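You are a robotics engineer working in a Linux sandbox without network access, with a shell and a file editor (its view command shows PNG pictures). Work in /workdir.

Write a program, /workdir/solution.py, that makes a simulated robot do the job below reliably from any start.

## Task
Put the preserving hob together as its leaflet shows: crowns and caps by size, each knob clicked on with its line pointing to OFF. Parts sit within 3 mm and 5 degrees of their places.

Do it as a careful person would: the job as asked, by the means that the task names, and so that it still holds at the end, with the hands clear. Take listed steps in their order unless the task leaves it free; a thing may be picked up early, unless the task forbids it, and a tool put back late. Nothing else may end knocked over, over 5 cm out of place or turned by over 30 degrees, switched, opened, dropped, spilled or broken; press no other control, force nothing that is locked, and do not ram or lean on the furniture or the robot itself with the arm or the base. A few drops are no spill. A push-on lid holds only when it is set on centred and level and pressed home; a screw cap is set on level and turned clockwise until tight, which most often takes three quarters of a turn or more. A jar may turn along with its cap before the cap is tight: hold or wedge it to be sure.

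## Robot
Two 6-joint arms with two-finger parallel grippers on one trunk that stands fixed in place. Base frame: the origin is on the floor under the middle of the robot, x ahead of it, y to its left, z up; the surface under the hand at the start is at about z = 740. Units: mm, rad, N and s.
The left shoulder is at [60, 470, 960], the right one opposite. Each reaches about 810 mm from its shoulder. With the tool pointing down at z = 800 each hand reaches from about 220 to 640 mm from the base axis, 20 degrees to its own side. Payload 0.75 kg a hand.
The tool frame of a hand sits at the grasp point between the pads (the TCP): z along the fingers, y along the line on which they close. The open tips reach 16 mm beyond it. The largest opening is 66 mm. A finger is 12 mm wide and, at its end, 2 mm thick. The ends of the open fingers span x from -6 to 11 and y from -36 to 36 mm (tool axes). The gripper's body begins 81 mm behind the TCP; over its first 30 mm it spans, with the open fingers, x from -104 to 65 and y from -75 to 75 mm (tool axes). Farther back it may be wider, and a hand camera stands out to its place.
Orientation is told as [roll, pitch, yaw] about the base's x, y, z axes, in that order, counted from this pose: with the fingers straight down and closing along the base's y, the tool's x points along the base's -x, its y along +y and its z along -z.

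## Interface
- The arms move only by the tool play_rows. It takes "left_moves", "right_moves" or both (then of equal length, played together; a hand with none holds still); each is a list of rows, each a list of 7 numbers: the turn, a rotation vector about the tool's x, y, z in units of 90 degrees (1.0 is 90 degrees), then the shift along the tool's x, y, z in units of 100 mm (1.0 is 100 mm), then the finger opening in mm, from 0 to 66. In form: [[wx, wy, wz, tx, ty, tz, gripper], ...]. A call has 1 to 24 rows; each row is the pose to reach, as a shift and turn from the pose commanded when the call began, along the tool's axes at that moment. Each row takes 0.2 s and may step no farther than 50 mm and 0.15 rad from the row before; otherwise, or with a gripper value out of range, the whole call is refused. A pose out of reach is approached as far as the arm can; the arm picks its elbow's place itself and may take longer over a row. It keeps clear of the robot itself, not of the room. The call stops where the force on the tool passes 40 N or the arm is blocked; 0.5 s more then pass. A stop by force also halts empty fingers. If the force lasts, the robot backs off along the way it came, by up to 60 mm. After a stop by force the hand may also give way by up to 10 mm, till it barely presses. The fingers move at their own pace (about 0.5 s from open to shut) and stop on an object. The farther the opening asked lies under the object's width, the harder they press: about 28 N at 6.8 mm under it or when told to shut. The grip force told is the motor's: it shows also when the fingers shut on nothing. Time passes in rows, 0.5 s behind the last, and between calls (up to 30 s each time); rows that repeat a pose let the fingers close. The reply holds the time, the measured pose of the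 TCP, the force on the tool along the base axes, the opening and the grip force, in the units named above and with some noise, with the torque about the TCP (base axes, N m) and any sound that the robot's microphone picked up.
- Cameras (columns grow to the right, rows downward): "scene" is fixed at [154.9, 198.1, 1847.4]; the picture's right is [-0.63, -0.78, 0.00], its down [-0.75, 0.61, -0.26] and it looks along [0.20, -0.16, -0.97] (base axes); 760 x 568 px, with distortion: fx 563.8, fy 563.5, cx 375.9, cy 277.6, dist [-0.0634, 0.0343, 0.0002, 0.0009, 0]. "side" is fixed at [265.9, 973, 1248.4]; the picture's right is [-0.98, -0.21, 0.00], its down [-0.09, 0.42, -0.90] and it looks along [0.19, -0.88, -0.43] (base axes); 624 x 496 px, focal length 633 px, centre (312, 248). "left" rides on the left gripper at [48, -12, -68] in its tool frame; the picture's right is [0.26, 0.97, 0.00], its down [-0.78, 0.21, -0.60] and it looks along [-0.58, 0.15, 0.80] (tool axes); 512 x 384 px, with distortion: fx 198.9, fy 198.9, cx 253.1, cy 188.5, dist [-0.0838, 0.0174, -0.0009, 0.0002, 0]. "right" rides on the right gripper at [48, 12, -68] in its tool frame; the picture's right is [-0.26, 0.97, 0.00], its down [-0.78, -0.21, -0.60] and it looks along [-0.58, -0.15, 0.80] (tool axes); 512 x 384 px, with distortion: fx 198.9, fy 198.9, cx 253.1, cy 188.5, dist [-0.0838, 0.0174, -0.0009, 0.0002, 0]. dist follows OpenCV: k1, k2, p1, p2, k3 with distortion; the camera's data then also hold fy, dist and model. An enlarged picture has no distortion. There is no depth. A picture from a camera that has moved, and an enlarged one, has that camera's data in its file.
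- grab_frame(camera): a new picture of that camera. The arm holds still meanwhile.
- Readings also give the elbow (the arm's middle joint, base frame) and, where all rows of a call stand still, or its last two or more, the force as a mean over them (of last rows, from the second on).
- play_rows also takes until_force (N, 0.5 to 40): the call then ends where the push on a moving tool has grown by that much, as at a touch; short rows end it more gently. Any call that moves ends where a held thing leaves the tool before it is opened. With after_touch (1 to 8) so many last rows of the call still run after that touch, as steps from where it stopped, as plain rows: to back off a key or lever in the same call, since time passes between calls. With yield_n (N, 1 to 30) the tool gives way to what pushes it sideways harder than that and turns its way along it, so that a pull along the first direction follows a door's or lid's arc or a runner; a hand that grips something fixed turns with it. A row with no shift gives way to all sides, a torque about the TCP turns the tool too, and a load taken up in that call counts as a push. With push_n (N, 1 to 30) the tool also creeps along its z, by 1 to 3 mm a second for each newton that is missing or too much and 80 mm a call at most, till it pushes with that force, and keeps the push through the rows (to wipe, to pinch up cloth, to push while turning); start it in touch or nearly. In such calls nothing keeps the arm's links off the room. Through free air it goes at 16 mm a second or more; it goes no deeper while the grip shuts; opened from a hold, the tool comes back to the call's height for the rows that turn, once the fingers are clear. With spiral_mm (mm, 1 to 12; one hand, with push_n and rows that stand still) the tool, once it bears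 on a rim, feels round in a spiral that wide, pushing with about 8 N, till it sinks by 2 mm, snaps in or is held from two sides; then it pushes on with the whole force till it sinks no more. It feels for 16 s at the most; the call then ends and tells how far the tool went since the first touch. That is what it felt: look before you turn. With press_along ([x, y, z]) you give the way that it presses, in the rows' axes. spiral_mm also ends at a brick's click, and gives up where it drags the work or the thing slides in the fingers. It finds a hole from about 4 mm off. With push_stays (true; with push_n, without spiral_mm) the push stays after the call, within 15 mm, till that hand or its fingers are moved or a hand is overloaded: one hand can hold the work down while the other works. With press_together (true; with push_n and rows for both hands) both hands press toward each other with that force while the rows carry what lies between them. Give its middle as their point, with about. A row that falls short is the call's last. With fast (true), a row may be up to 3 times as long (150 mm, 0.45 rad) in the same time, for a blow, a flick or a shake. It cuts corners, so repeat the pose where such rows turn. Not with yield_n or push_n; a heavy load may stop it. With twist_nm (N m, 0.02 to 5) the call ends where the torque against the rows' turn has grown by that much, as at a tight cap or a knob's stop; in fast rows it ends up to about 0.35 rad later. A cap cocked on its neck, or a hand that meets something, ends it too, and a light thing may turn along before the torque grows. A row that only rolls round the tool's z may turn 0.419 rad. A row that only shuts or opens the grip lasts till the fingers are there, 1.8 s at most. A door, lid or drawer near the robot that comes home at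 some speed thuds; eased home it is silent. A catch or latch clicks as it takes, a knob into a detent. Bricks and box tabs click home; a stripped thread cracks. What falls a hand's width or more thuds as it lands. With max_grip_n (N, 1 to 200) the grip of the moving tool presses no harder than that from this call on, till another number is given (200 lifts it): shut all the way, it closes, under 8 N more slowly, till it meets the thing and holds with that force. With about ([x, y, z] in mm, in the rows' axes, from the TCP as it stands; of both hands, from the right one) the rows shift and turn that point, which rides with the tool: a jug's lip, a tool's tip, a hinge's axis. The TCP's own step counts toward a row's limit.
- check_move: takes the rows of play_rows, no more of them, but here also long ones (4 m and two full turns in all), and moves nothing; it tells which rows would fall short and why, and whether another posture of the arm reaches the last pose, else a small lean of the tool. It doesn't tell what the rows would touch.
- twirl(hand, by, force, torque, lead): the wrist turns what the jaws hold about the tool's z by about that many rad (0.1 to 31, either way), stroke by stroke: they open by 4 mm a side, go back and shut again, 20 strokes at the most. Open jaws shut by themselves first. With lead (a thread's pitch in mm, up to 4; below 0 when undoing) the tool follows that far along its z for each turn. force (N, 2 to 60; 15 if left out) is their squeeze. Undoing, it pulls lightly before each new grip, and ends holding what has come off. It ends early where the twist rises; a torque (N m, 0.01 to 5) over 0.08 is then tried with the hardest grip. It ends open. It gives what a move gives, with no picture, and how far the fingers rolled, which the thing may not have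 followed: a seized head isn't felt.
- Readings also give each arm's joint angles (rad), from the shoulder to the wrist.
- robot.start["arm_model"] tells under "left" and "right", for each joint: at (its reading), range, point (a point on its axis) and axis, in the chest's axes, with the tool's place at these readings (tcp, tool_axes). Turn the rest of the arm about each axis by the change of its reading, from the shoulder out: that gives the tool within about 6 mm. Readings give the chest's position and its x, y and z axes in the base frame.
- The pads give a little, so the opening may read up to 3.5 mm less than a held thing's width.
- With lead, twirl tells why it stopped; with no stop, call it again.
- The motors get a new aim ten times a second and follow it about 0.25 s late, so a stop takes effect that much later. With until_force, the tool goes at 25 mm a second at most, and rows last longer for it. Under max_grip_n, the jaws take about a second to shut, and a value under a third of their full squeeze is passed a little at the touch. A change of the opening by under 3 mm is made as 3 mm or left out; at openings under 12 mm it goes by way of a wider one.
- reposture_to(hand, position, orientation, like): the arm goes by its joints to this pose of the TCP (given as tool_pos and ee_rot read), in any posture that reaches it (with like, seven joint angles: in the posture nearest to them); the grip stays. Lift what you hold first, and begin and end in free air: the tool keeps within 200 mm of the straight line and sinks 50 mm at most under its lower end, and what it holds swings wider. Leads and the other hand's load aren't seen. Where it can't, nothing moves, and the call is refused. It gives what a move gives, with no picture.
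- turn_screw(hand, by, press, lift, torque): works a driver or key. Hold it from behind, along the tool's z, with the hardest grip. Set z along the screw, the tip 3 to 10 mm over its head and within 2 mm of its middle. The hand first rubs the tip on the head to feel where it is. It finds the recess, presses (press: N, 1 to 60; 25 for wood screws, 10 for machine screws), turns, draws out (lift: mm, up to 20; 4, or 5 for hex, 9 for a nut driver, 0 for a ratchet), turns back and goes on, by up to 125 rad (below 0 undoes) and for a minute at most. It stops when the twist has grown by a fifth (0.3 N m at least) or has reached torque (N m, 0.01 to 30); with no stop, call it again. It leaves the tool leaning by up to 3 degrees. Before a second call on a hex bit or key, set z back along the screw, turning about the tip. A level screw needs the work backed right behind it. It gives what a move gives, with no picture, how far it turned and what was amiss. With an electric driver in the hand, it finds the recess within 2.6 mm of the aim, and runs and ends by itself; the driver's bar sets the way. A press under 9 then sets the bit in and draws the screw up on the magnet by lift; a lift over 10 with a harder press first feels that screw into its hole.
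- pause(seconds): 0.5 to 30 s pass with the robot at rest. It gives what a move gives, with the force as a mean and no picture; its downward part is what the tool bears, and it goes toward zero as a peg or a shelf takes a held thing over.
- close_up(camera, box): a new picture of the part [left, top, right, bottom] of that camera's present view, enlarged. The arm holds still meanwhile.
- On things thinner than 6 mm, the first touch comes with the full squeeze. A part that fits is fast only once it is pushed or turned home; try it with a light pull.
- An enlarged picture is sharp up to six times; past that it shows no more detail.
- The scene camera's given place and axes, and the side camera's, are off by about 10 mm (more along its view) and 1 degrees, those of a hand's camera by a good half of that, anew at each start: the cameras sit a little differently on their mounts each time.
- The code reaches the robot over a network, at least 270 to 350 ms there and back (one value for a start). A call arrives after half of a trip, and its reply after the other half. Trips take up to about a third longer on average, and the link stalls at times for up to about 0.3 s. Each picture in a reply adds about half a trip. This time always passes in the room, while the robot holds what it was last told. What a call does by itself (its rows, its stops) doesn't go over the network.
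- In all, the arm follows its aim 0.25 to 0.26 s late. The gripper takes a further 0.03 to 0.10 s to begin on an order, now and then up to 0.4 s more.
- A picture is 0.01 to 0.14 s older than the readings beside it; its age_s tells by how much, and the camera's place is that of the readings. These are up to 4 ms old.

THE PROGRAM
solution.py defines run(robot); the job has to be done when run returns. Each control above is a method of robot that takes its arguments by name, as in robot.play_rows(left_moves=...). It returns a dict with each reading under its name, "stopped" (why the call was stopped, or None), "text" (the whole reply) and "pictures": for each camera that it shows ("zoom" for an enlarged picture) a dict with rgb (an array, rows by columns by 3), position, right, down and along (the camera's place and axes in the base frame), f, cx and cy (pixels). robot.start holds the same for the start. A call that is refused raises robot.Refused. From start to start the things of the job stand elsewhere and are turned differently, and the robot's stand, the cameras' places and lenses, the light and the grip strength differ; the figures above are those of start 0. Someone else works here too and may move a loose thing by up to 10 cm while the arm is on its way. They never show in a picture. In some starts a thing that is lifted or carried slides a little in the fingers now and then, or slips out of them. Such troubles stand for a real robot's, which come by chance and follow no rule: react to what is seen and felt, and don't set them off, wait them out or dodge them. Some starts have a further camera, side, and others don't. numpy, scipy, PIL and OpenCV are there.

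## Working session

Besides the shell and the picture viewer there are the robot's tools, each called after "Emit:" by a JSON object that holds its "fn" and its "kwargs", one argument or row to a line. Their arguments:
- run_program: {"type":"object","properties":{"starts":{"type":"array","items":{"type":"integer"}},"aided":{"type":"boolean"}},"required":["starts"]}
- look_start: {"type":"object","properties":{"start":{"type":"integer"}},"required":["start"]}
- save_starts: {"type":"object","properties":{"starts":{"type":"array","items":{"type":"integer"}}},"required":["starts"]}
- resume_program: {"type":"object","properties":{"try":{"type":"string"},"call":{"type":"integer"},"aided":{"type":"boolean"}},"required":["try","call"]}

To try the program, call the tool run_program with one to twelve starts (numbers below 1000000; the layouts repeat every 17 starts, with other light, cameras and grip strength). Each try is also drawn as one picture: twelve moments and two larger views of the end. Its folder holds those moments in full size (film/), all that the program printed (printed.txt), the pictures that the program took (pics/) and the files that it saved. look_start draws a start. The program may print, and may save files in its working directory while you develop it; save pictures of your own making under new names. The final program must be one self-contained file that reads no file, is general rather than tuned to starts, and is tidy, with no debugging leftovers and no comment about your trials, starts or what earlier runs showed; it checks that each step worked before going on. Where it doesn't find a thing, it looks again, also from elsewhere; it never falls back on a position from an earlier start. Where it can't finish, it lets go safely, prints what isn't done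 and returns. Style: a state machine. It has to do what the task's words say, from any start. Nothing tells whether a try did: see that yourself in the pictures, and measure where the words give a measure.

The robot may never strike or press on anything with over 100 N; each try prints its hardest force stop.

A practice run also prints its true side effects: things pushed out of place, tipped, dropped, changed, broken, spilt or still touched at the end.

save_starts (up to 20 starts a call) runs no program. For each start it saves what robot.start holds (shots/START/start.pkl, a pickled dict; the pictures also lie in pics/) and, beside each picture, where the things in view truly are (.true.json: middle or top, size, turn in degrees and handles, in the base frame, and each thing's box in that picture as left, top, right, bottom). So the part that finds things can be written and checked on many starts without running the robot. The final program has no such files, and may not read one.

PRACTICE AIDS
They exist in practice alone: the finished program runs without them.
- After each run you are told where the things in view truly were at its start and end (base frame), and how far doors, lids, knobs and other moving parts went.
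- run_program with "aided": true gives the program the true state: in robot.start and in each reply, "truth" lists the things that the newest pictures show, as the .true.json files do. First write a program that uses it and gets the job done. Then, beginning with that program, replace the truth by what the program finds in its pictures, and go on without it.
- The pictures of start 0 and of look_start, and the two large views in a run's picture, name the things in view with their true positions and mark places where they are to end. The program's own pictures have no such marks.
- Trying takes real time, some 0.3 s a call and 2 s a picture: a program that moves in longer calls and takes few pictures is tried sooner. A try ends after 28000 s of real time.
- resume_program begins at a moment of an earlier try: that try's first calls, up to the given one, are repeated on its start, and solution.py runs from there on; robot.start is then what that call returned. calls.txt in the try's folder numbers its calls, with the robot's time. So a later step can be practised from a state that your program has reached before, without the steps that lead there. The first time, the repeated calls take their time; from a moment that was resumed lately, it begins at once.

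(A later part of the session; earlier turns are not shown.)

View /workdir/v/leaf.png

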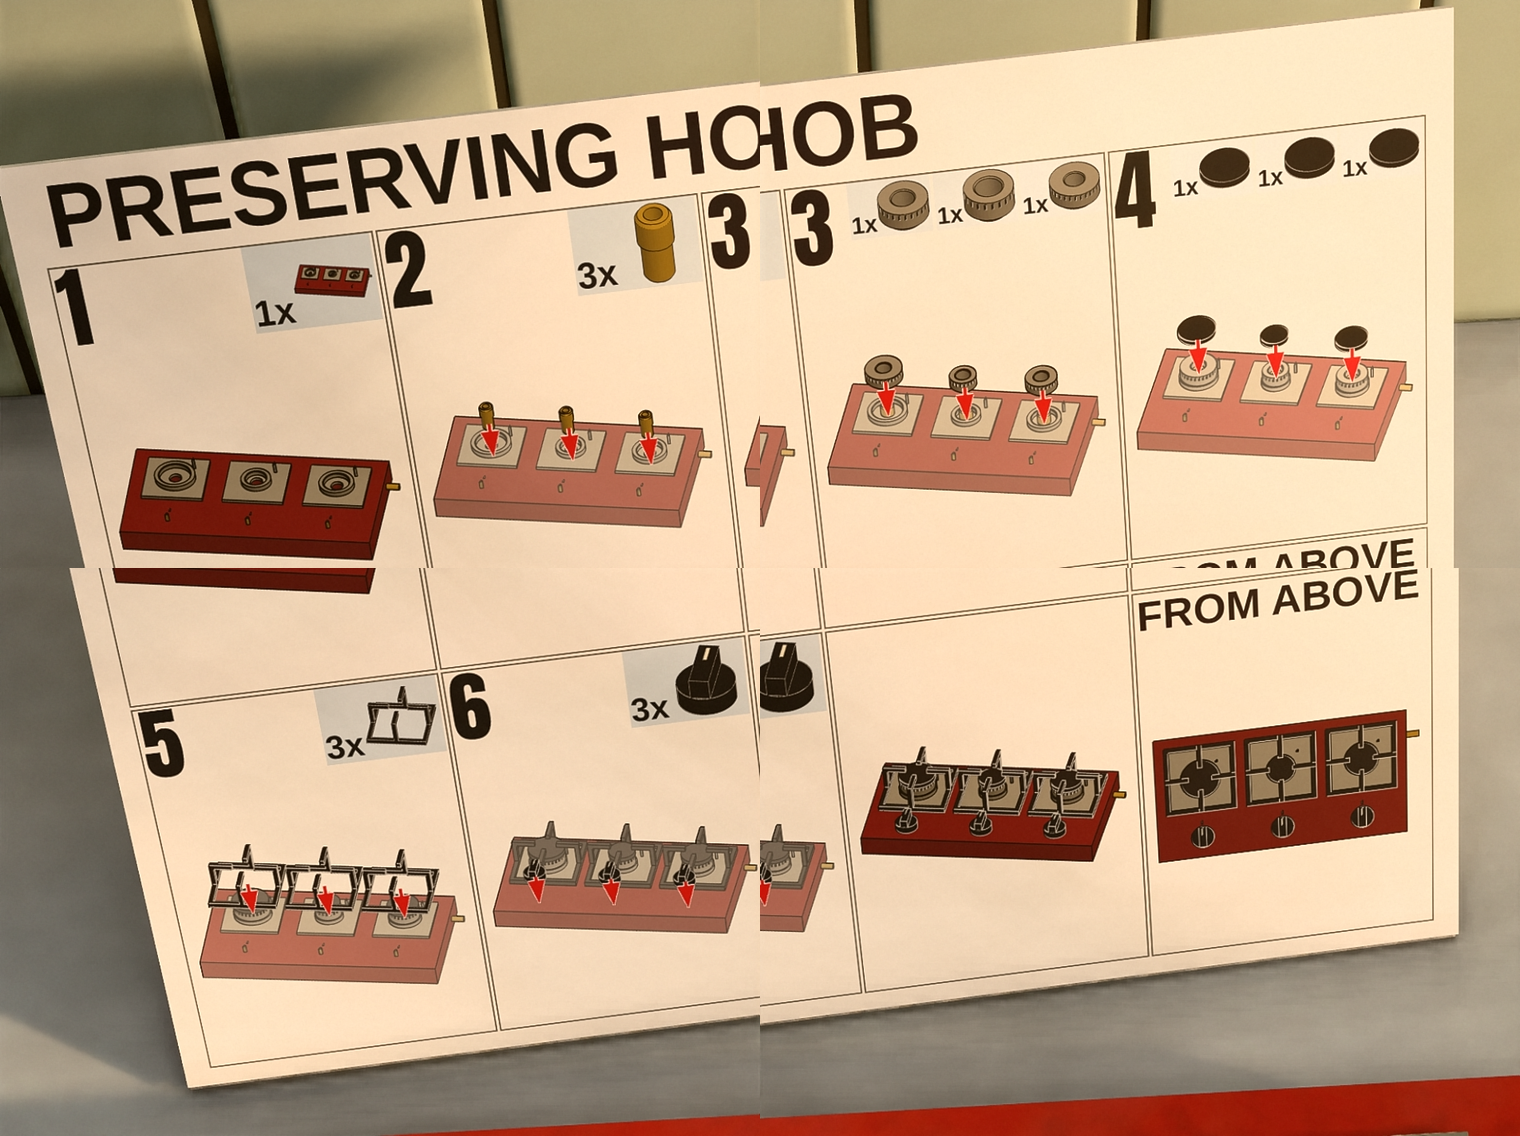

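View /workdir/v/hob.png

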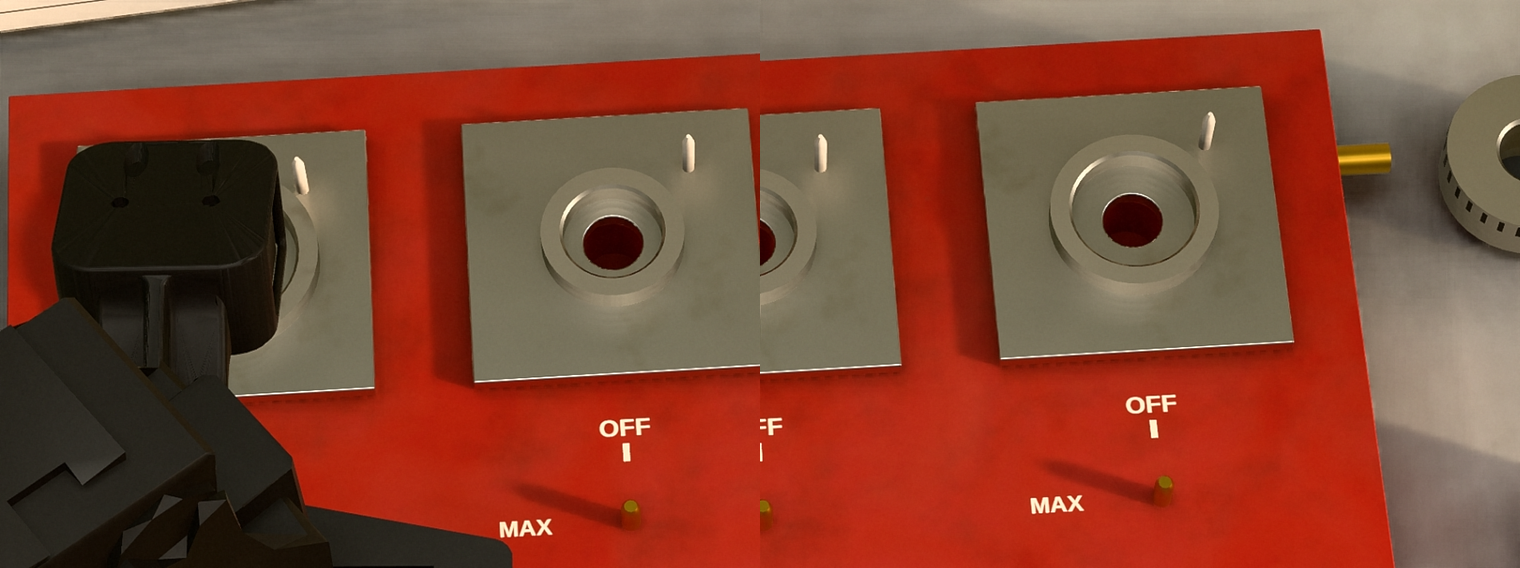

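View /workdir/v/parts.png

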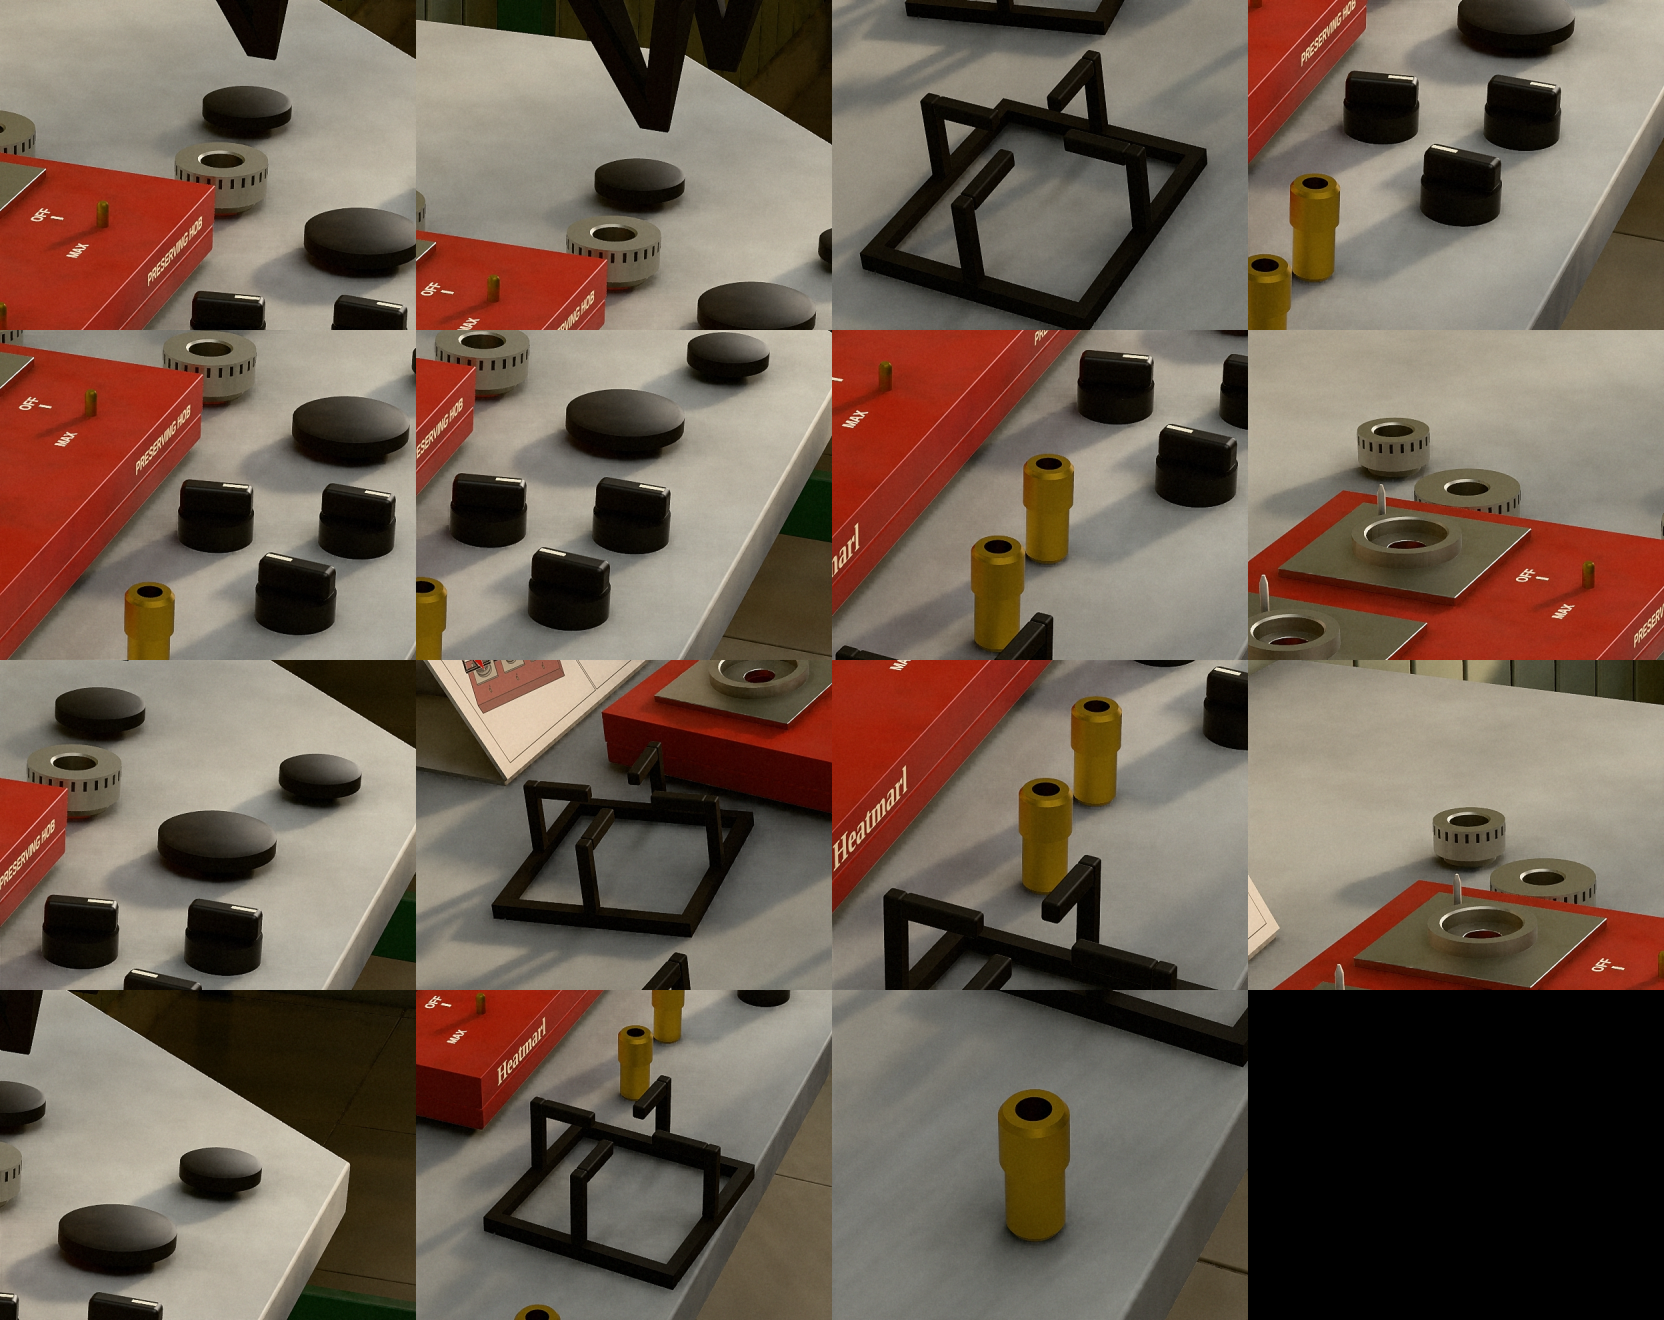

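View /workdir/v/sidehob.png

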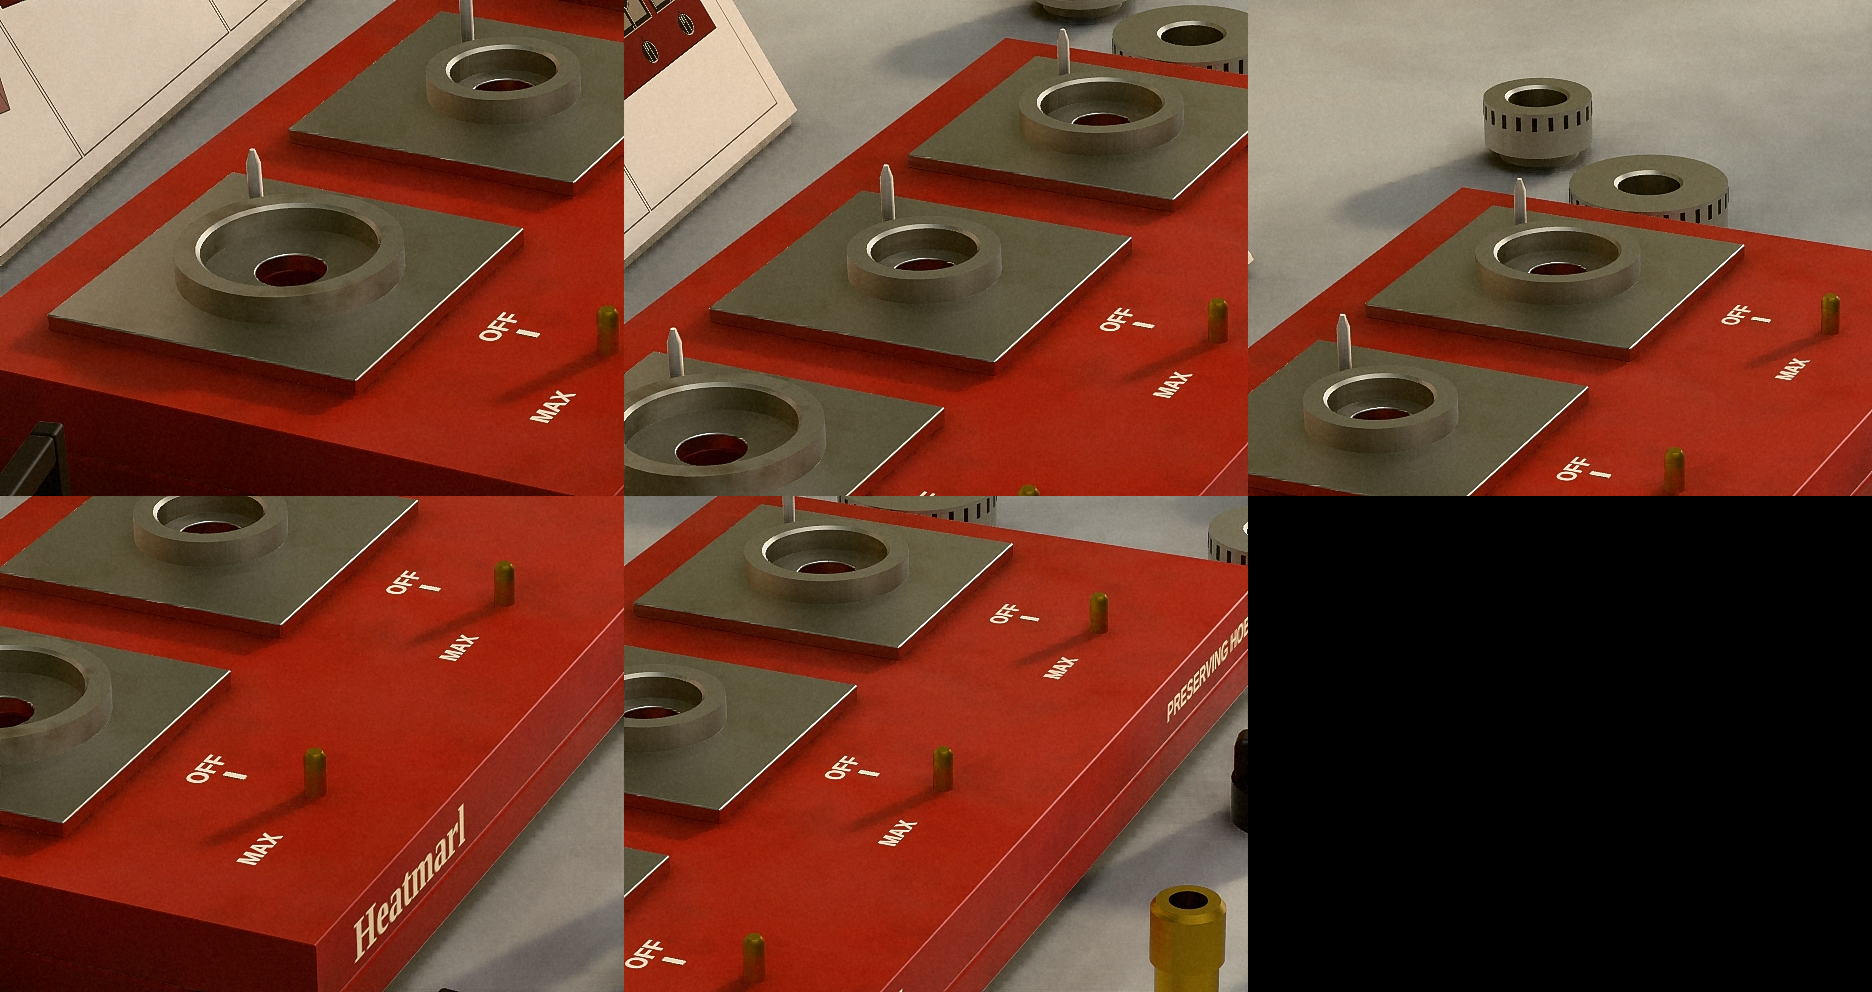

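View /workdir/runs/002_start2/film.png

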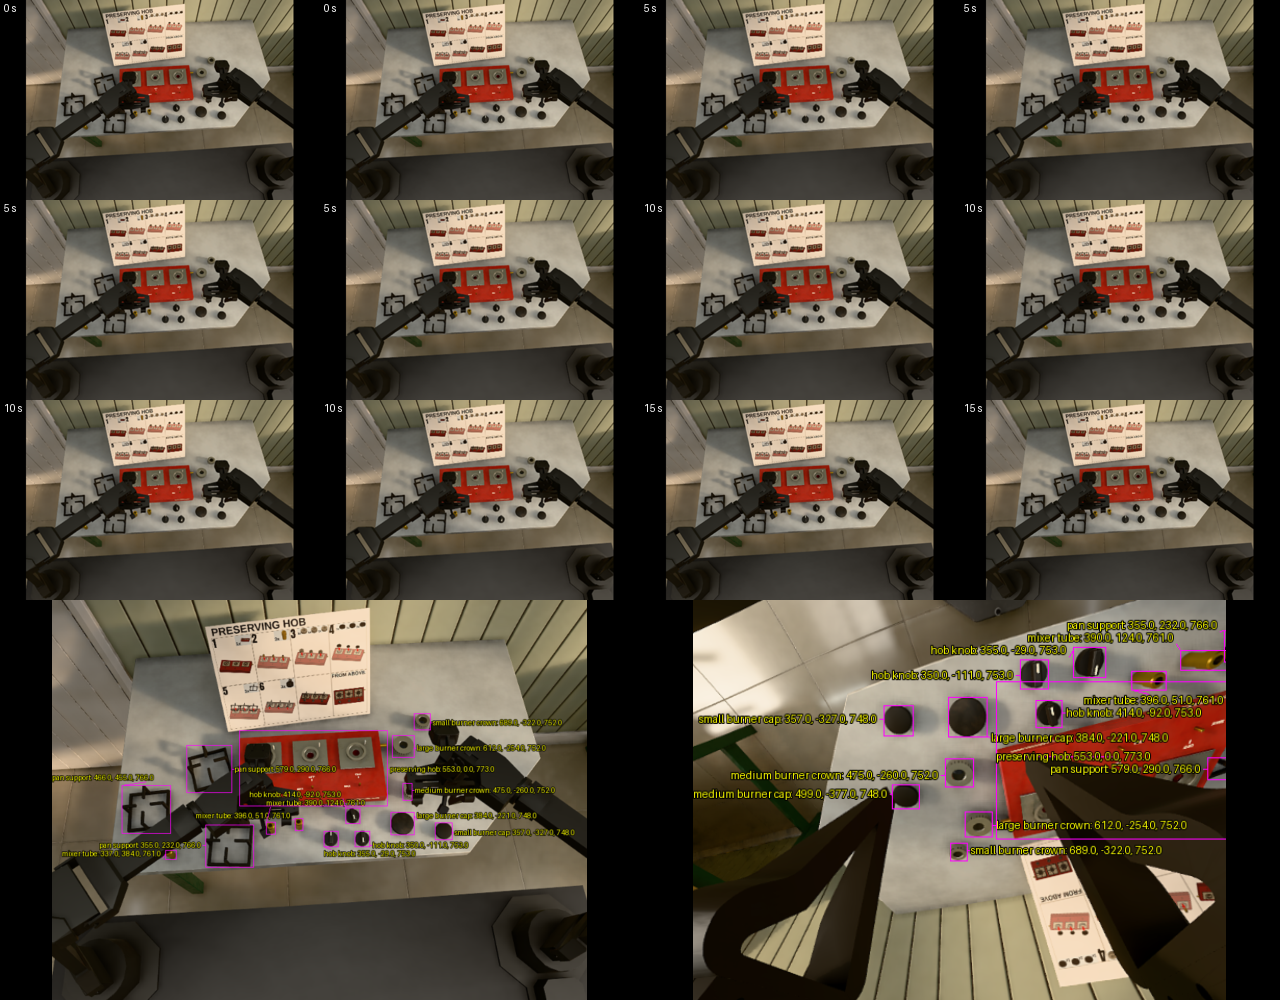

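```bash
cd /workdir; mkdir -p dev; cat > dev/base.py <<'EOF'
import numpy as np, cv2, pickle, time
from scipy.spatial.transform import Rotation as Rot
R0=np.diag([-1.,1.,-1.])
SH={'left':np.array([60.,470.,960.]),'right':np.array([60.,-470.,960.])}
def rv(v): return Rot.from_rotvec(v).as_matrix()
def lg(R): return Rot.from_matrix(R).as_rotvec()
def ori(yaw,tilt): return rv([0,0,yaw])@rv([0,-tilt,0])@R0
def azim(h,p): return np.arctan2(p[1]-SH[h][1],p[0]-SH[h][0])
class Rig:
    def __init__(s,robot):
        s.r=robot; s.last=robot.start; s.log=[]
        s.cmd={h:s.pose(h) for h in SH}; s.grip={h:66. for h in SH}
    def pose(s,h):
        return Rot.from_euler('xyz',s.last[h+'_ee_rot']).as_matrix()@R0, np.array(s.last[h+'_tool_pos'],float)
    def call(s,name,**k):
        r=getattr(s.r,name)(**k)
        if 'left_tool_pos' in r: s.last=r
        s.log.append((name,k,r,{h:(s.cmd[h][0].copy(),s.cmd[h][1].copy()) for h in SH}))
        return r
    def rows(s,h,poses):
        R,p=s.cmd[h]
        return [[*(lg(R.T@Rk)/(np.pi/2)),*(R.T@(pk-p)/100),s.grip[h]] for Rk,pk in poses]
    def play(s,h,poses,**k):
        for i in range(0,len(poses),24):
            ch=poses[i:i+24]
            rows=[[float(x) for x in r] for r in s.rows(h,ch)]
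            s.cmd[h]=ch[-1]
            r=s.call('play_rows',**{h+'_moves':rows},**k)
            if r['stopped']: print('STOP',r['stopped']); break
        return r
    def path(s,h,R,p,step=35,turn=0.12,polar=True):
        Ra,pa=s.cmd[h]; p=np.array(p,float)
        if polar:
            a0,a1=azim(h,pa),azim(h,p); r0,r1=np.hypot(*(pa-SH[h])[:2]),np.hypot(*(p-SH[h])[:2])
            La=rv([0,0,-a0])@Ra; Lb=rv([0,0,-a1])@R; w=lg(La.T@Lb)
            def f(t):
                a=a0+(a1-a0)*t; r=r0+(r1-r0)*t
                return rv([0,0,a])@La@rv(w*t), np.array([SH[h][0]+r*np.cos(a),SH[h][1]+r*np.sin(a),pa[2]+(p[2]-pa[2])*t])
        else:
            w=lg(Ra.T@R); f=lambda t:(Ra@rv(w*t),pa+(p-pa)*t)
        n=1
        while True:
            P=[f(i/n) for i in range(n+1)]
            if all(np.linalg.norm(b[1]-a[1])<=step and np.linalg.norm(lg(a[0].T@b[0]))<=turn for a,b in zip(P,P[1:])): return P[1:]
            n+=1
    def go(s,h,R,p,hold=0,step=35,polar=True,**k):
        P=s.path(h,R,p,step=step,polar=polar); return s.play(h,P+[P[-1]]*hold,**k)
    def err(s,h):
        R,p=s.pose(h); Rc,pc=s.cmd[h]
        return np.round(p-pc,1), np.round(np.degrees(lg(R@Rc.T)),2)
    def save(s,name='log.pkl'):
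        pickle.dump((s.r.start,s.log),open(name,'wb'))
def park(g,h):
    p=np.array([40,np.sign(SH[h][1])*200,1000.]); return g.go(h,ori(azim(h,p),0),p)
def mintilt(h,p,reach=585):
    for t in np.radians(np.arange(0,60,1.)):
        d=np.hypot(np.hypot(*(np.array(p)-SH[h])[:2])-200*np.sin(t),p[2]+200*np.cos(t)-960)
        if d<=reach: return t
    return None
EOF
cat > dev/e1.py <<'EOF'
def run(robot):
    g=Rig(robot)
    t0=time.time()
    for h in SH:
        r=g.play(h,[g.cmd[h]]); print(r['text'] if h=='left' else '',list(r['pictures']), g.err(h))
    for h in SH:
        park(g,h); print('park',g.err(h),g.last['clock'],time.time()-t0)
    r=g.call('grab_frame',camera='scene'); print(r['text'],r.keys())
    hob=np.array([503,50,0])
    for h in SH:
        sg=np.sign(SH[h][1])
        for (x,y,z,t,dy) in [(400,250,950,0,0),(450,200,900,0,0),(450,200,900,15,0),(450,200,900,15,30),(450,200,900,15,-30),(500,170,870,10,0),(500,170,870,30,0),(500,60,870,30,0),(450,60,900,20,0),(380,60,900,0,0),(380,60,900,0,45),(380,60,900,0,-45),(380,60,900,0,90),(380,60,900,0,-90),(380,60,860,30,0),(560,300,900,0,-60),(560,300,900,0,-90),(350,300,900,0,0),(350,300,900,25,0),(400,250,950,0,0)]:
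            p=np.array([x,y*sg,z],float)
            if dy in(-60,-90) and y==300: yaw=sg*np.radians(dy)
            else: yaw=azim(h,p)+np.radians(dy)
            g.go(h,ori(yaw,np.radians(t)),p,hold=1)
            e=g.err(h)
            r=g.call('grab_frame',camera=h)
            print(h,p,t,dy,e,g.last[h+'_wrist_force'],g.last[h+'_joint angles'],g.last['clock'],round(time.time()-t0,1))
        park(g,h)
    g.save()
EOF
cat dev/base.py dev/e1.py > solution.py
```

```text
(no output)
```

Emit:
{"fn": "run_program", "kwargs": {
  "starts": [13]
}}

```text
start 13: the program ran to its end; ended at 141 s after 89 calls; force stops 0; side effects: none; picture: runs/004_start13/film.png
truly, at the start (base frame, mm): mixer tube middle [498.0, 368.0, 761.0], turned 47.0 degrees; large burner crown middle [641.0, -251.0, 752.0], turned -117.0 degrees; large burner cap middle [341.0, -199.0, 748.0], turned -140.0 degrees; pan support middle [701.0, 363.0, 766.0], turned 29.0 degrees; mixer tube middle [307.0, 214.0, 761.0], turned -178.0 degrees; small burner crown middle [603.0, -342.0, 752.0], turned 31.0 degrees; small burner cap middle [348.0, -297.0, 748.0], turned 50.0 degrees; pan support middle [338.0, 394.0, 766.0], turned -109.0 degrees; mixer tube middle [646.0, 102.0, 761.0], turned 166.0 degrees; medium burner crown middle [485.0, -209.0, 752.0], turned 35.0 degrees; medium burner cap middle [472.0, -309.0, 748.0], turned -59.0 degrees; pan support middle [505.0, 497.0, 766.0], turned -85.0 degrees; hob knob middle [336.0, 122.0, 753.0], turned -99.0 degrees; hob knob middle [322.0, 46.0, 753.0], turned 49.0 degrees; hob knob middle [348.0, -84.0, 753.0], turned 141.0 degrees; preserving hob middle [503.0, 50.0, 773.0], turned -90.0 degrees
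truly, at the end (base frame, mm): mixer tube middle [498.0, 368.0, 761.0], turned 47.0 degrees; large burner crown middle [641.0, -251.0, 752.0], turned -117.0 degrees; large burner cap middle [341.0, -199.0, 748.0], turned -140.0 degrees; pan support middle [701.0, 363.0, 766.0], turned 29.0 degrees; mixer tube middle [307.0, 214.0, 761.0], turned -178.0 degrees; small burner crown middle [603.0, -342.0, 752.0], turned 31.0 degrees; small burner cap middle [348.0, -297.0, 748.0], turned 50.0 degrees; pan support middle [338.0, 394.0, 766.0], turned -109.0 degrees; mixer tube middle [646.0, 102.0, 761.0], turned 166.0 degrees; medium burner crown middle [485.0, -209.0, 752.0], turned 35.0 degrees; medium burner cap middle [472.0, -309.0, 748.0], turned -59.0 degrees; pan support middle [505.0, 497.0, 766.0], turned -85.0 degrees; hob knob middle [336.0, 122.0, 753.0], turned -99.0 degrees; hob knob middle [322.0, 46.0, 753.0], turned 49.0 degrees; hob knob middle [348.0, -84.0, 753.0], turned 141.0 degrees; preserving hob middle [503.0, 50.0, 773.0], turned -90.0 degrees
4, 0.0, 1.667, -0.173, 0.92, 0.674] 84.1 34.3
right [ 500. -170.  870.] 10 0 (array([-2.9,  2.5,  0.9]), array([0.03, 0.26, 0.01])) [-10.4, -5.5, 0.2] [0.604, 0.595, 0.0, 1.342, 0.003, 1.035, 0.003] 86.8 35.5
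right [ 500. -170.  870.] 30 0 (array([-2.6,  2.9, -8.2]), array([-0.07,  1.17,  0.37])) [8.7, 6.7, -3.2] [0.602, 0.456, 0.0, 1.703, 0.021, 0.476, -0.016] 89.0 36.5
right [500. -60. 870.] 30 0 (array([-2. , -0.4,  2.1]), array([-0.11,  0.41, -0.06])) [-6.2, -6.3, 1.6] [0.752, 0.637, 0.0, 1.346, 0.002, 0.642, 0.002] 91.8 37.5
right [450. -60. 900.] 20 0 (array([ -1.4,  -4.4, -13.1]), array([-0.88,  0.99, -0.21])) [3.7, 5.0, -4.5] [0.806, 0.585, 0.0, 1.33, 0.003, 0.902, -0.005] 93.8 38.4
right [380. -60. 900.] 0 0 (array([-0.8, -0.5,  2.1]), array([ 0.11, -0.23, -0.  ])) [-7.2, -10.9, -2.0] [0.909, 0.634, 0.0, 1.155, -0.002, 1.351, 0.002] 96.2 39.3
right [380. -60. 900.] 0 45 (array([-1.2, -0.2,  2.1]), array([-0. , -0. , -0.2])) [-6.6, -7.3, -1.3] [0.909, 0.637, 0.0, 1.147, 0.0, 1.358, -0.78] 99.2 40.5
right [380. -60. 900.] 0 -45 (array([-0.8,  0.6,  2. ]), array([0.1 , 0.13, 0.48])) [0.7, 2.0, 1.5] [0.909, 0.641, 0.0, 1.143, 0.002, 1.358, 0.777] 103.7 42.0
right [380. -60. 900.] 0 90 (array([-0.4,  0.1,  1.6]), array([-0.18,  0.14, -0.22])) [-6.7, -6.8, -0.8] [0.909, 0.642, 0.0, 1.143, 0.0, 1.36, -1.567] 109.3 44.0
right [380. -60. 900.] 0 -90 (array([-0.5,  0.6,  0.1]), array([0.01, 0.21, 0.44])) [-1.6, -2.0, -0.1] [0.909, 0.644, 0.0, 1.143, 0.003, 1.356, 1.562] 117.4 46.9
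right [380. -60. 860.] 30 0 (array([-1.2,  0.6, -4.7]), array([-0.54,  0.3 , -0.12])) [6.0, 8.2, -3.5] [0.913, 0.435, 0.0, 1.77, -0.01, 0.426, 0.012] 121.8 48.5
right [ 560. -300.  900.] 0 -60 (array([-3.2,  1.8,  0.1]), array([ 0.61,  0.71, -0.07])) [-13.7, -4.4, -0.9] [0.328, 0.67, 0.0, 1.096, 0.014, 1.384, -0.721] 125.2 49.9
right [ 560. -300.  900.] 0 -90 (array([-1.8,  1.8,  0.1]), array([ 0.63,  0.4 , -0.1 ])) [-13.3, -4.5, -1.5] [0.328, 0.672, 0.0, 1.093, 0.012, 1.381, -1.244] 128.0 51.0
right [ 350. -300.  900.] 0 0 (array([ 0.4, -0.1, -2. ]), array([0.36, 0.41, 0.33])) [8.0, 3.6, -0.7] [0.524, 0.075, 0.0, 2.047, 0.01, 1.025, -0.017] 131.4 52.7
right [ 350. -300.  900.] 25 0 (array([ 0.1,  0.1, -0.4]), array([ 0.39,  0.25, -0.14])) [8.1, 3.3, -1.9] [0.525, -0.145, 0.0, 2.379, 0.017, 0.471, -0.014] 133.8 53.8
right [ 400. -250.  950.] 0 0 (array([-1. , -3.1,  1.9]), array([ 0.33,  0.01, -0.3 ])) [-7.3, -4.7, -1.8] [0.567, 0.194, 0.0, 1.686, 0.005, 1.258, -0.003] 136.3 54.8
```

```bash
cd /workdir; cat runs/004*/printed.txt
```

```text
clock: 0.9
left_tool_pos: [358.5, 213.6, 1031.3]
left_ee_rot: [0.012, 0.019, -0.003]
left_wrist_force: [-2.5, 2.8, -2.7]
left_mean force: [-2.06, 2.26, -1.63]
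left_torque: [-0.13, -0.08, -0.04]
left_grip_width: 65.9
left_grip_force: 0.0
left_joint angles: [0.709, 0.133, 0.0, 1.499, 0.003, 1.532, 0.703]
left_elbow: [135.1, 406.1, 1249.1]
right_tool_pos: [333.0, -115.1, 1010.1]
right_ee_rot: [-0.019, 0.016, 0.004]
right_wrist_force: [-3.4, -3.3, -1.7]
right_mean force: [-2.69, -3.5, -1.92]
right_torque: [0.09, -0.07, -0.01]
right_grip_width: 65.9
right_grip_force: 0.0
right_joint angles: [0.915, 0.328, 0.0, 1.292, 0.002, 1.546, 0.909]
right_elbow: [153.9, -348.9, 1225.1]
left joints allow a turn about the tool's z of: [3.665, -2.269]
chest position: [-0.2, -0.0, 960.0]
chest axes: [[1.0, 0.0, 0.0], [0.0, 1.0, 0.0], [0.0, 0.0, 1.0]] [] (array([-0.4,  0.3,  0.1]), array([0.  , 0.11, 0.06]))
 [] (array([-0.3, -0.5,  0.1]), array([-0.11,  0.11,  0.06]))
park (array([ 2.2,  0.6, -1.9]), array([ 0.33, -1.06,  0.73])) 5.7 1.4954626560211182
park (array([-0.4,  2.9, -1.1]), array([-0.17, -0.93, -0.73])) 9.4 2.845505952835083
taken dict_keys(['stopped', 'text', 'taken', 'pictures'])
left [400. 250. 950.] 0 0 (array([-2.8,  1.9,  1.7]), array([-0.03,  0.16,  0.3 ])) [-7.6, 4.2, -2.1] [0.572, 0.194, 0.0, 1.688, 0.002, 1.264, 0.002] 13.7 5.2
left [450. 200. 900.] 0 0 (array([-1.9,  4.7,  2.7]), array([0.06, 0.09, 0.6 ])) [-7.4, 6.5, 0.4] [0.6, 0.463, 0.0, 1.445, 0.0, 1.236, 0.003] 15.9 6.2
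left [450. 200. 900.] 15 0 (array([ 0.7,  1.3, -4.6]), array([0.49, 0.9 , 0.35])) [9.2, -5.8, -0.9] [0.602, 0.344, 0.0, 1.688, 0.002, 0.867, 0.0] 18.1 7.1
left [450. 200. 900.] 15 30 (array([-0.6,  1.7,  0.4]), array([-0.04,  0.16, -0.02])) [-6.6, 6.7, 0.9] [0.661, 0.349, 0.0, 1.663, -0.176, 0.922, 0.672] 20.7 8.0
left [450. 200. 900.] 15 -30 (array([-3.5, -1.2, -0.1]), array([-0.03,  0.29,  0.22])) [-6.8, 3.9, -0.6] [0.552, 0.346, 0.0, 1.669, 0.182, 0.92, -0.67] 24.1 9.3
left [500. 170. 870.] 10 0 (array([-1. ,  1.6,  1.6]), array([-0.18,  0.23, -0.08])) [-9.6, 7.8, -0.1] [0.595, 0.592, 0.0, 1.346, 0.007, 1.033, -0.009] 26.7 10.4
left [500. 170. 870.] 30 0 (array([ 0.7,  0.9, -7. ]), array([ 0.57,  0.83, -0.09])) [9.4, -5.6, -3.8] [0.595, 0.457, 0.0, 1.698, 0.007, 0.483, -0.012] 28.9 11.2
left [500.  60. 870.] 30 0 (array([-1.7,  1.4,  0.5]), array([ 0.14, -0.  ,  0.01])) [-9.2, 8.3, 1.0] [0.75, 0.635, 0.0, 1.356, -0.003, 0.63, 0.003] 31.4 12.1
left [450.  60. 900.] 20 0 (array([  0.3,   5.4, -12.4]), array([1.32, 1.11, 0.35])) [0.0, -0.1, -4.6] [0.803, 0.59, 0.0, 1.318, 0.0, 0.916, -0.002] 33.4 13.0
left [380.  60. 900.] 0 0 (array([2.8, 3.6, 1.6]), array([ 0.18, -0.23,  0.29])) [-8.6, 10.6, -1.2] [0.902, 0.637, 0.0, 1.15, -0.005, 1.354, 0.0] 35.8 14.0
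left [380.  60. 900.] 0 45 (array([2.1, 2.3, 0.7]), array([ 0.38, -0.16, -0.08])) [-7.3, 10.1, -1.0] [0.904, 0.642, 0.0, 1.145, -0.005, 1.36, 0.782] 38.9 15.5
left [380.  60. 900.] 0 -45 (array([2.6, 1. , 1.2]), array([ 0.24, -0.43,  0.54])) [-1.4, 2.8, 0.2] [0.906, 0.644, 0.0, 1.14, -0.009, 1.358, -0.777] 43.3 17.0
left [380.  60. 900.] 0 90 (array([ 1.1,  2.2, -1. ]), array([ 0.56, -0.07, -0.56])) [-5.5, 9.5, -1.8] [0.906, 0.644, 0.0, 1.147, -0.005, 1.358, 1.56] 48.9 19.0
left [380.  60. 900.] 0 -90 (array([ 1.9, -0.5,  0.4]), array([-3.400e-01, -7.000e-02, -9.467e+01])) [2.1, -2.9, 1.2] [0.904, 0.646, 0.0, 1.14, 0.005, 1.353, 3.053] 54.2 21.3
left [380.  60. 860.] 30 0 (array([ 2.9,  1. , 40.1]), array([-26.  ,  37.45, 170.02])) [-1.1, 0.2, 0.0] [0.899, 0.646, 0.0, 1.14, 0.012, 1.356, 3.054] 55.9 22.1
left [560. 300. 900.] 0 -60 (array([-192.2, -246.6,   -6. ]), array([  -1.38,   -2.5 , -177.21])) [9.8, -11.6, -1.7] [0.923, 0.628, 0.0, 1.192, 0.031, 1.307, 3.056] 57.5 22.9
left [560. 300. 900.] 0 -90 (array([-192.5, -246.3,   -6.8]), array([  -1.33,   -2.6 , -176.48])) [8.5, -11.4, -1.4] [0.923, 0.625, 0.0, 1.199, 0.031, 1.3, 2.545] 60.2 24.4
left [350. 300. 900.] 0 0 (array([ 146.7, -232.4,    0.3]), array([-1.0000e-02,  3.9600e+00,  1.5928e+02])) [-7.6, 6.5, 0.5] [0.731, 1.094, 0.0, 0.291, 0.042, 1.73, 2.988] 62.8 25.5
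left [350. 300. 900.] 25 0 (array([ 146.2, -232. ,    0.3]), array([-26.4 ,  26.53, 156.09])) [-5.7, 5.9, 0.1] [0.731, 1.105, 0.0, 0.272, 0.042, 1.744, 2.991] 64.5 26.3
left [400. 250. 950.] 0 0 (array([  55.9, -106. ,  -44.2]), array([-25.39,  25.88, 156.56])) [8.4, -6.8, -1.7] [0.634, 0.361, 0.0, 1.674, 0.225, 0.693, 2.71] 67.1 27.6
right [ 400. -250.  950.] 0 0 (array([-1.6, -0.5,  0.9]), array([ 0.24,  0.36, -0.02])) [-5.5, -3.1, -0.2] [0.572, 0.201, 0.0, 1.679, 0.007, 1.265, -0.005] 73.6 30.0
right [ 450. -200.  900.] 0 0 (array([-2.3, -3.8,  0.9]), array([ 0.17,  0.46, -0.49])) [-7.6, -6.5, 0.3] [0.599, 0.469, 0.0, 1.442, 0.007, 1.236, -0.002] 75.8 30.9
right [ 450. -200.  900.] 15 0 (array([ 1. , -1.5, -6.3]), array([-0.14,  1.08, -0.07])) [8.7, 7.8, -1.6] [0.597, 0.347, 0.0, 1.688, 0.012, 0.864, -0.012] 78.0 31.9
right [ 450. -200.  900.] 15 30 (array([-3.1,  1.2,  0.5]), array([ 0.06,  0.1 , -0.09])) [-8.0, -3.2, -1.3] [0.552, 0.346, 0.0, 1.669, 0.18, 0.916, -0.672] 80.7 33.0
right [ 450. -200.  900.] 15 -30 (array([-1.3, -1.6,  1.5]), array([ 0.26,  0.24, -0.21])) [-6.7, -6.3, -1.1] [0.661, 0.344, 0.0, 1.667, -0.173, 0.92, 0.674] 84.1 34.3
right [ 500. -170.  870.] 10 0 (array([-2.9,  2.5,  0.9]), array([0.03, 0.26, 0.01])) [-10.4, -5.5, 0.2] [0.604, 0.595, 0.0, 1.342, 0.003, 1.035, 0.003] 86.8 35.5
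right [ 500. -170.  870.] 30 0 (array([-2.6,  2.9, -8.2]), array([-0.07,  1.17,  0.37])) [8.7, 6.7, -3.2] [0.602, 0.456, 0.0, 1.703, 0.021, 0.476, -0.016] 89.0 36.5
right [500. -60. 870.] 30 0 (array([-2. , -0.4,  2.1]), array([-0.11,  0.41, -0.06])) [-6.2, -6.3, 1.6] [0.752, 0.637, 0.0, 1.346, 0.002, 0.642, 0.002] 91.8 37.5
right [450. -60. 900.] 20 0 (array([ -1.4,  -4.4, -13.1]), array([-0.88,  0.99, -0.21])) [3.7, 5.0, -4.5] [0.806, 0.585, 0.0, 1.33, 0.003, 0.902, -0.005] 93.8 38.4
right [380. -60. 900.] 0 0 (array([-0.8, -0.5,  2.1]), array([ 0.11, -0.23, -0.  ])) [-7.2, -10.9, -2.0] [0.909, 0.634, 0.0, 1.155, -0.002, 1.351, 0.002] 96.2 39.3
right [380. -60. 900.] 0 45 (array([-1.2, -0.2,  2.1]), array([-0. , -0. , -0.2])) [-6.6, -7.3, -1.3] [0.909, 0.637, 0.0, 1.147, 0.0, 1.358, -0.78] 99.2 40.5
right [380. -60. 900.] 0 -45 (array([-0.8,  0.6,  2. ]), array([0.1 , 0.13, 0.48])) [0.7, 2.0, 1.5] [0.909, 0.641, 0.0, 1.143, 0.002, 1.358, 0.777] 103.7 42.0
right [380. -60. 900.] 0 90 (array([-0.4,  0.1,  1.6]), array([-0.18,  0.14, -0.22])) [-6.7, -6.8, -0.8] [0.909, 0.642, 0.0, 1.143, 0.0, 1.36, -1.567] 109.3 44.0
right [380. -60. 900.] 0 -90 (array([-0.5,  0.6,  0.1]), array([0.01, 0.21, 0.44])) [-1.6, -2.0, -0.1] [0.909, 0.644, 0.0, 1.143, 0.003, 1.356, 1.562] 117.4 46.9
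right [380. -60. 860.] 30 0 (array([-1.2,  0.6, -4.7]), array([-0.54,  0.3 , -0.12])) [6.0, 8.2, -3.5] [0.913, 0.435, 0.0, 1.77, -0.01, 0.426, 0.012] 121.8 48.5
right [ 560. -300.  900.] 0 -60 (array([-3.2,  1.8,  0.1]), array([ 0.61,  0.71, -0.07])) [-13.7, -4.4, -0.9] [0.328, 0.67, 0.0, 1.096, 0.014, 1.384, -0.721] 125.2 49.9
right [ 560. -300.  900.] 0 -90 (array([-1.8,  1.8,  0.1]), array([ 0.63,  0.4 , -0.1 ])) [-13.3, -4.5, -1.5] [0.328, 0.672, 0.0, 1.093, 0.012, 1.381, -1.244] 128.0 51.0
right [ 350. -300.  900.] 0 0 (array([ 0.4, -0.1, -2. ]), array([0.36, 0.41, 0.33])) [8.0, 3.6, -0.7] [0.524, 0.075, 0.0, 2.047, 0.01, 1.025, -0.017] 131.4 52.7
right [ 350. -300.  900.] 25 0 (array([ 0.1,  0.1, -0.4]), array([ 0.39,  0.25, -0.14])) [8.1, 3.3, -1.9] [0.525, -0.145, 0.0, 2.379, 0.017, 0.471, -0.014] 133.8 53.8
right [ 400. -250.  950.] 0 0 (array([-1. , -3.1,  1.9]), array([ 0.33,  0.01, -0.3 ])) [-7.3, -4.7, -1.8] [0.567, 0.194, 0.0, 1.686, 0.005, 1.258, -0.003] 136.3 54.8
```

```bash
cd /workdir; cat > dev/sheet.py <<'EOF'
import cv2,numpy as np,sys
def sheet(ims,name,cols=3,w=None,labels=None):
    ims=[cv2.imread(i) if isinstance(i,str) else np.ascontiguousarray(i[:,:,::-1]) for i in ims]
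    w=w or ims[0].shape[1]; h=int(w*ims[0].shape[0]/ims[0].shape[1])
    ims=[cv2.resize(i,(w,h),interpolation=cv2.INTER_AREA if i.shape[1]>w else cv2.INTER_CUBIC) for i in ims]
    if labels:
        for i,l in zip(ims,labels): cv2.putText(i,str(l),(4,14),0,.45,(0,0,0),3); cv2.putText(i,str(l),(4,14),0,.45,(0,255,255),1)
    while len(ims)%cols: ims.append(ims[0]*0)
    cv2.imwrite('/workdir/v/'+name+'.png',np.vstack([np.hstack(ims[i:i+cols]) for i in range(0,len(ims),cols)]))
if __name__=='__main__':
    sheet(sys.argv[4:],sys.argv[1],int(sys.argv[2]),int(sys.argv[3]),[a.split('/')[-1][:-4] for a in sys.argv[4:]])
EOF
cd dev; python3 -c "
import pickle
from sheet import *
st,log=pickle.load(open('../runs/004_start13/log.pkl','rb'))
P=[(k['camera'],r['pictures'][k['camera']]) for n,k,r,c in log if n=='grab_frame']
sheet([P[i][1]['rgb'] for i in (0,2,6,7,8,10,22,26,27,28,35,36)],'a',3,512)
"
```

```text
(no output)
```

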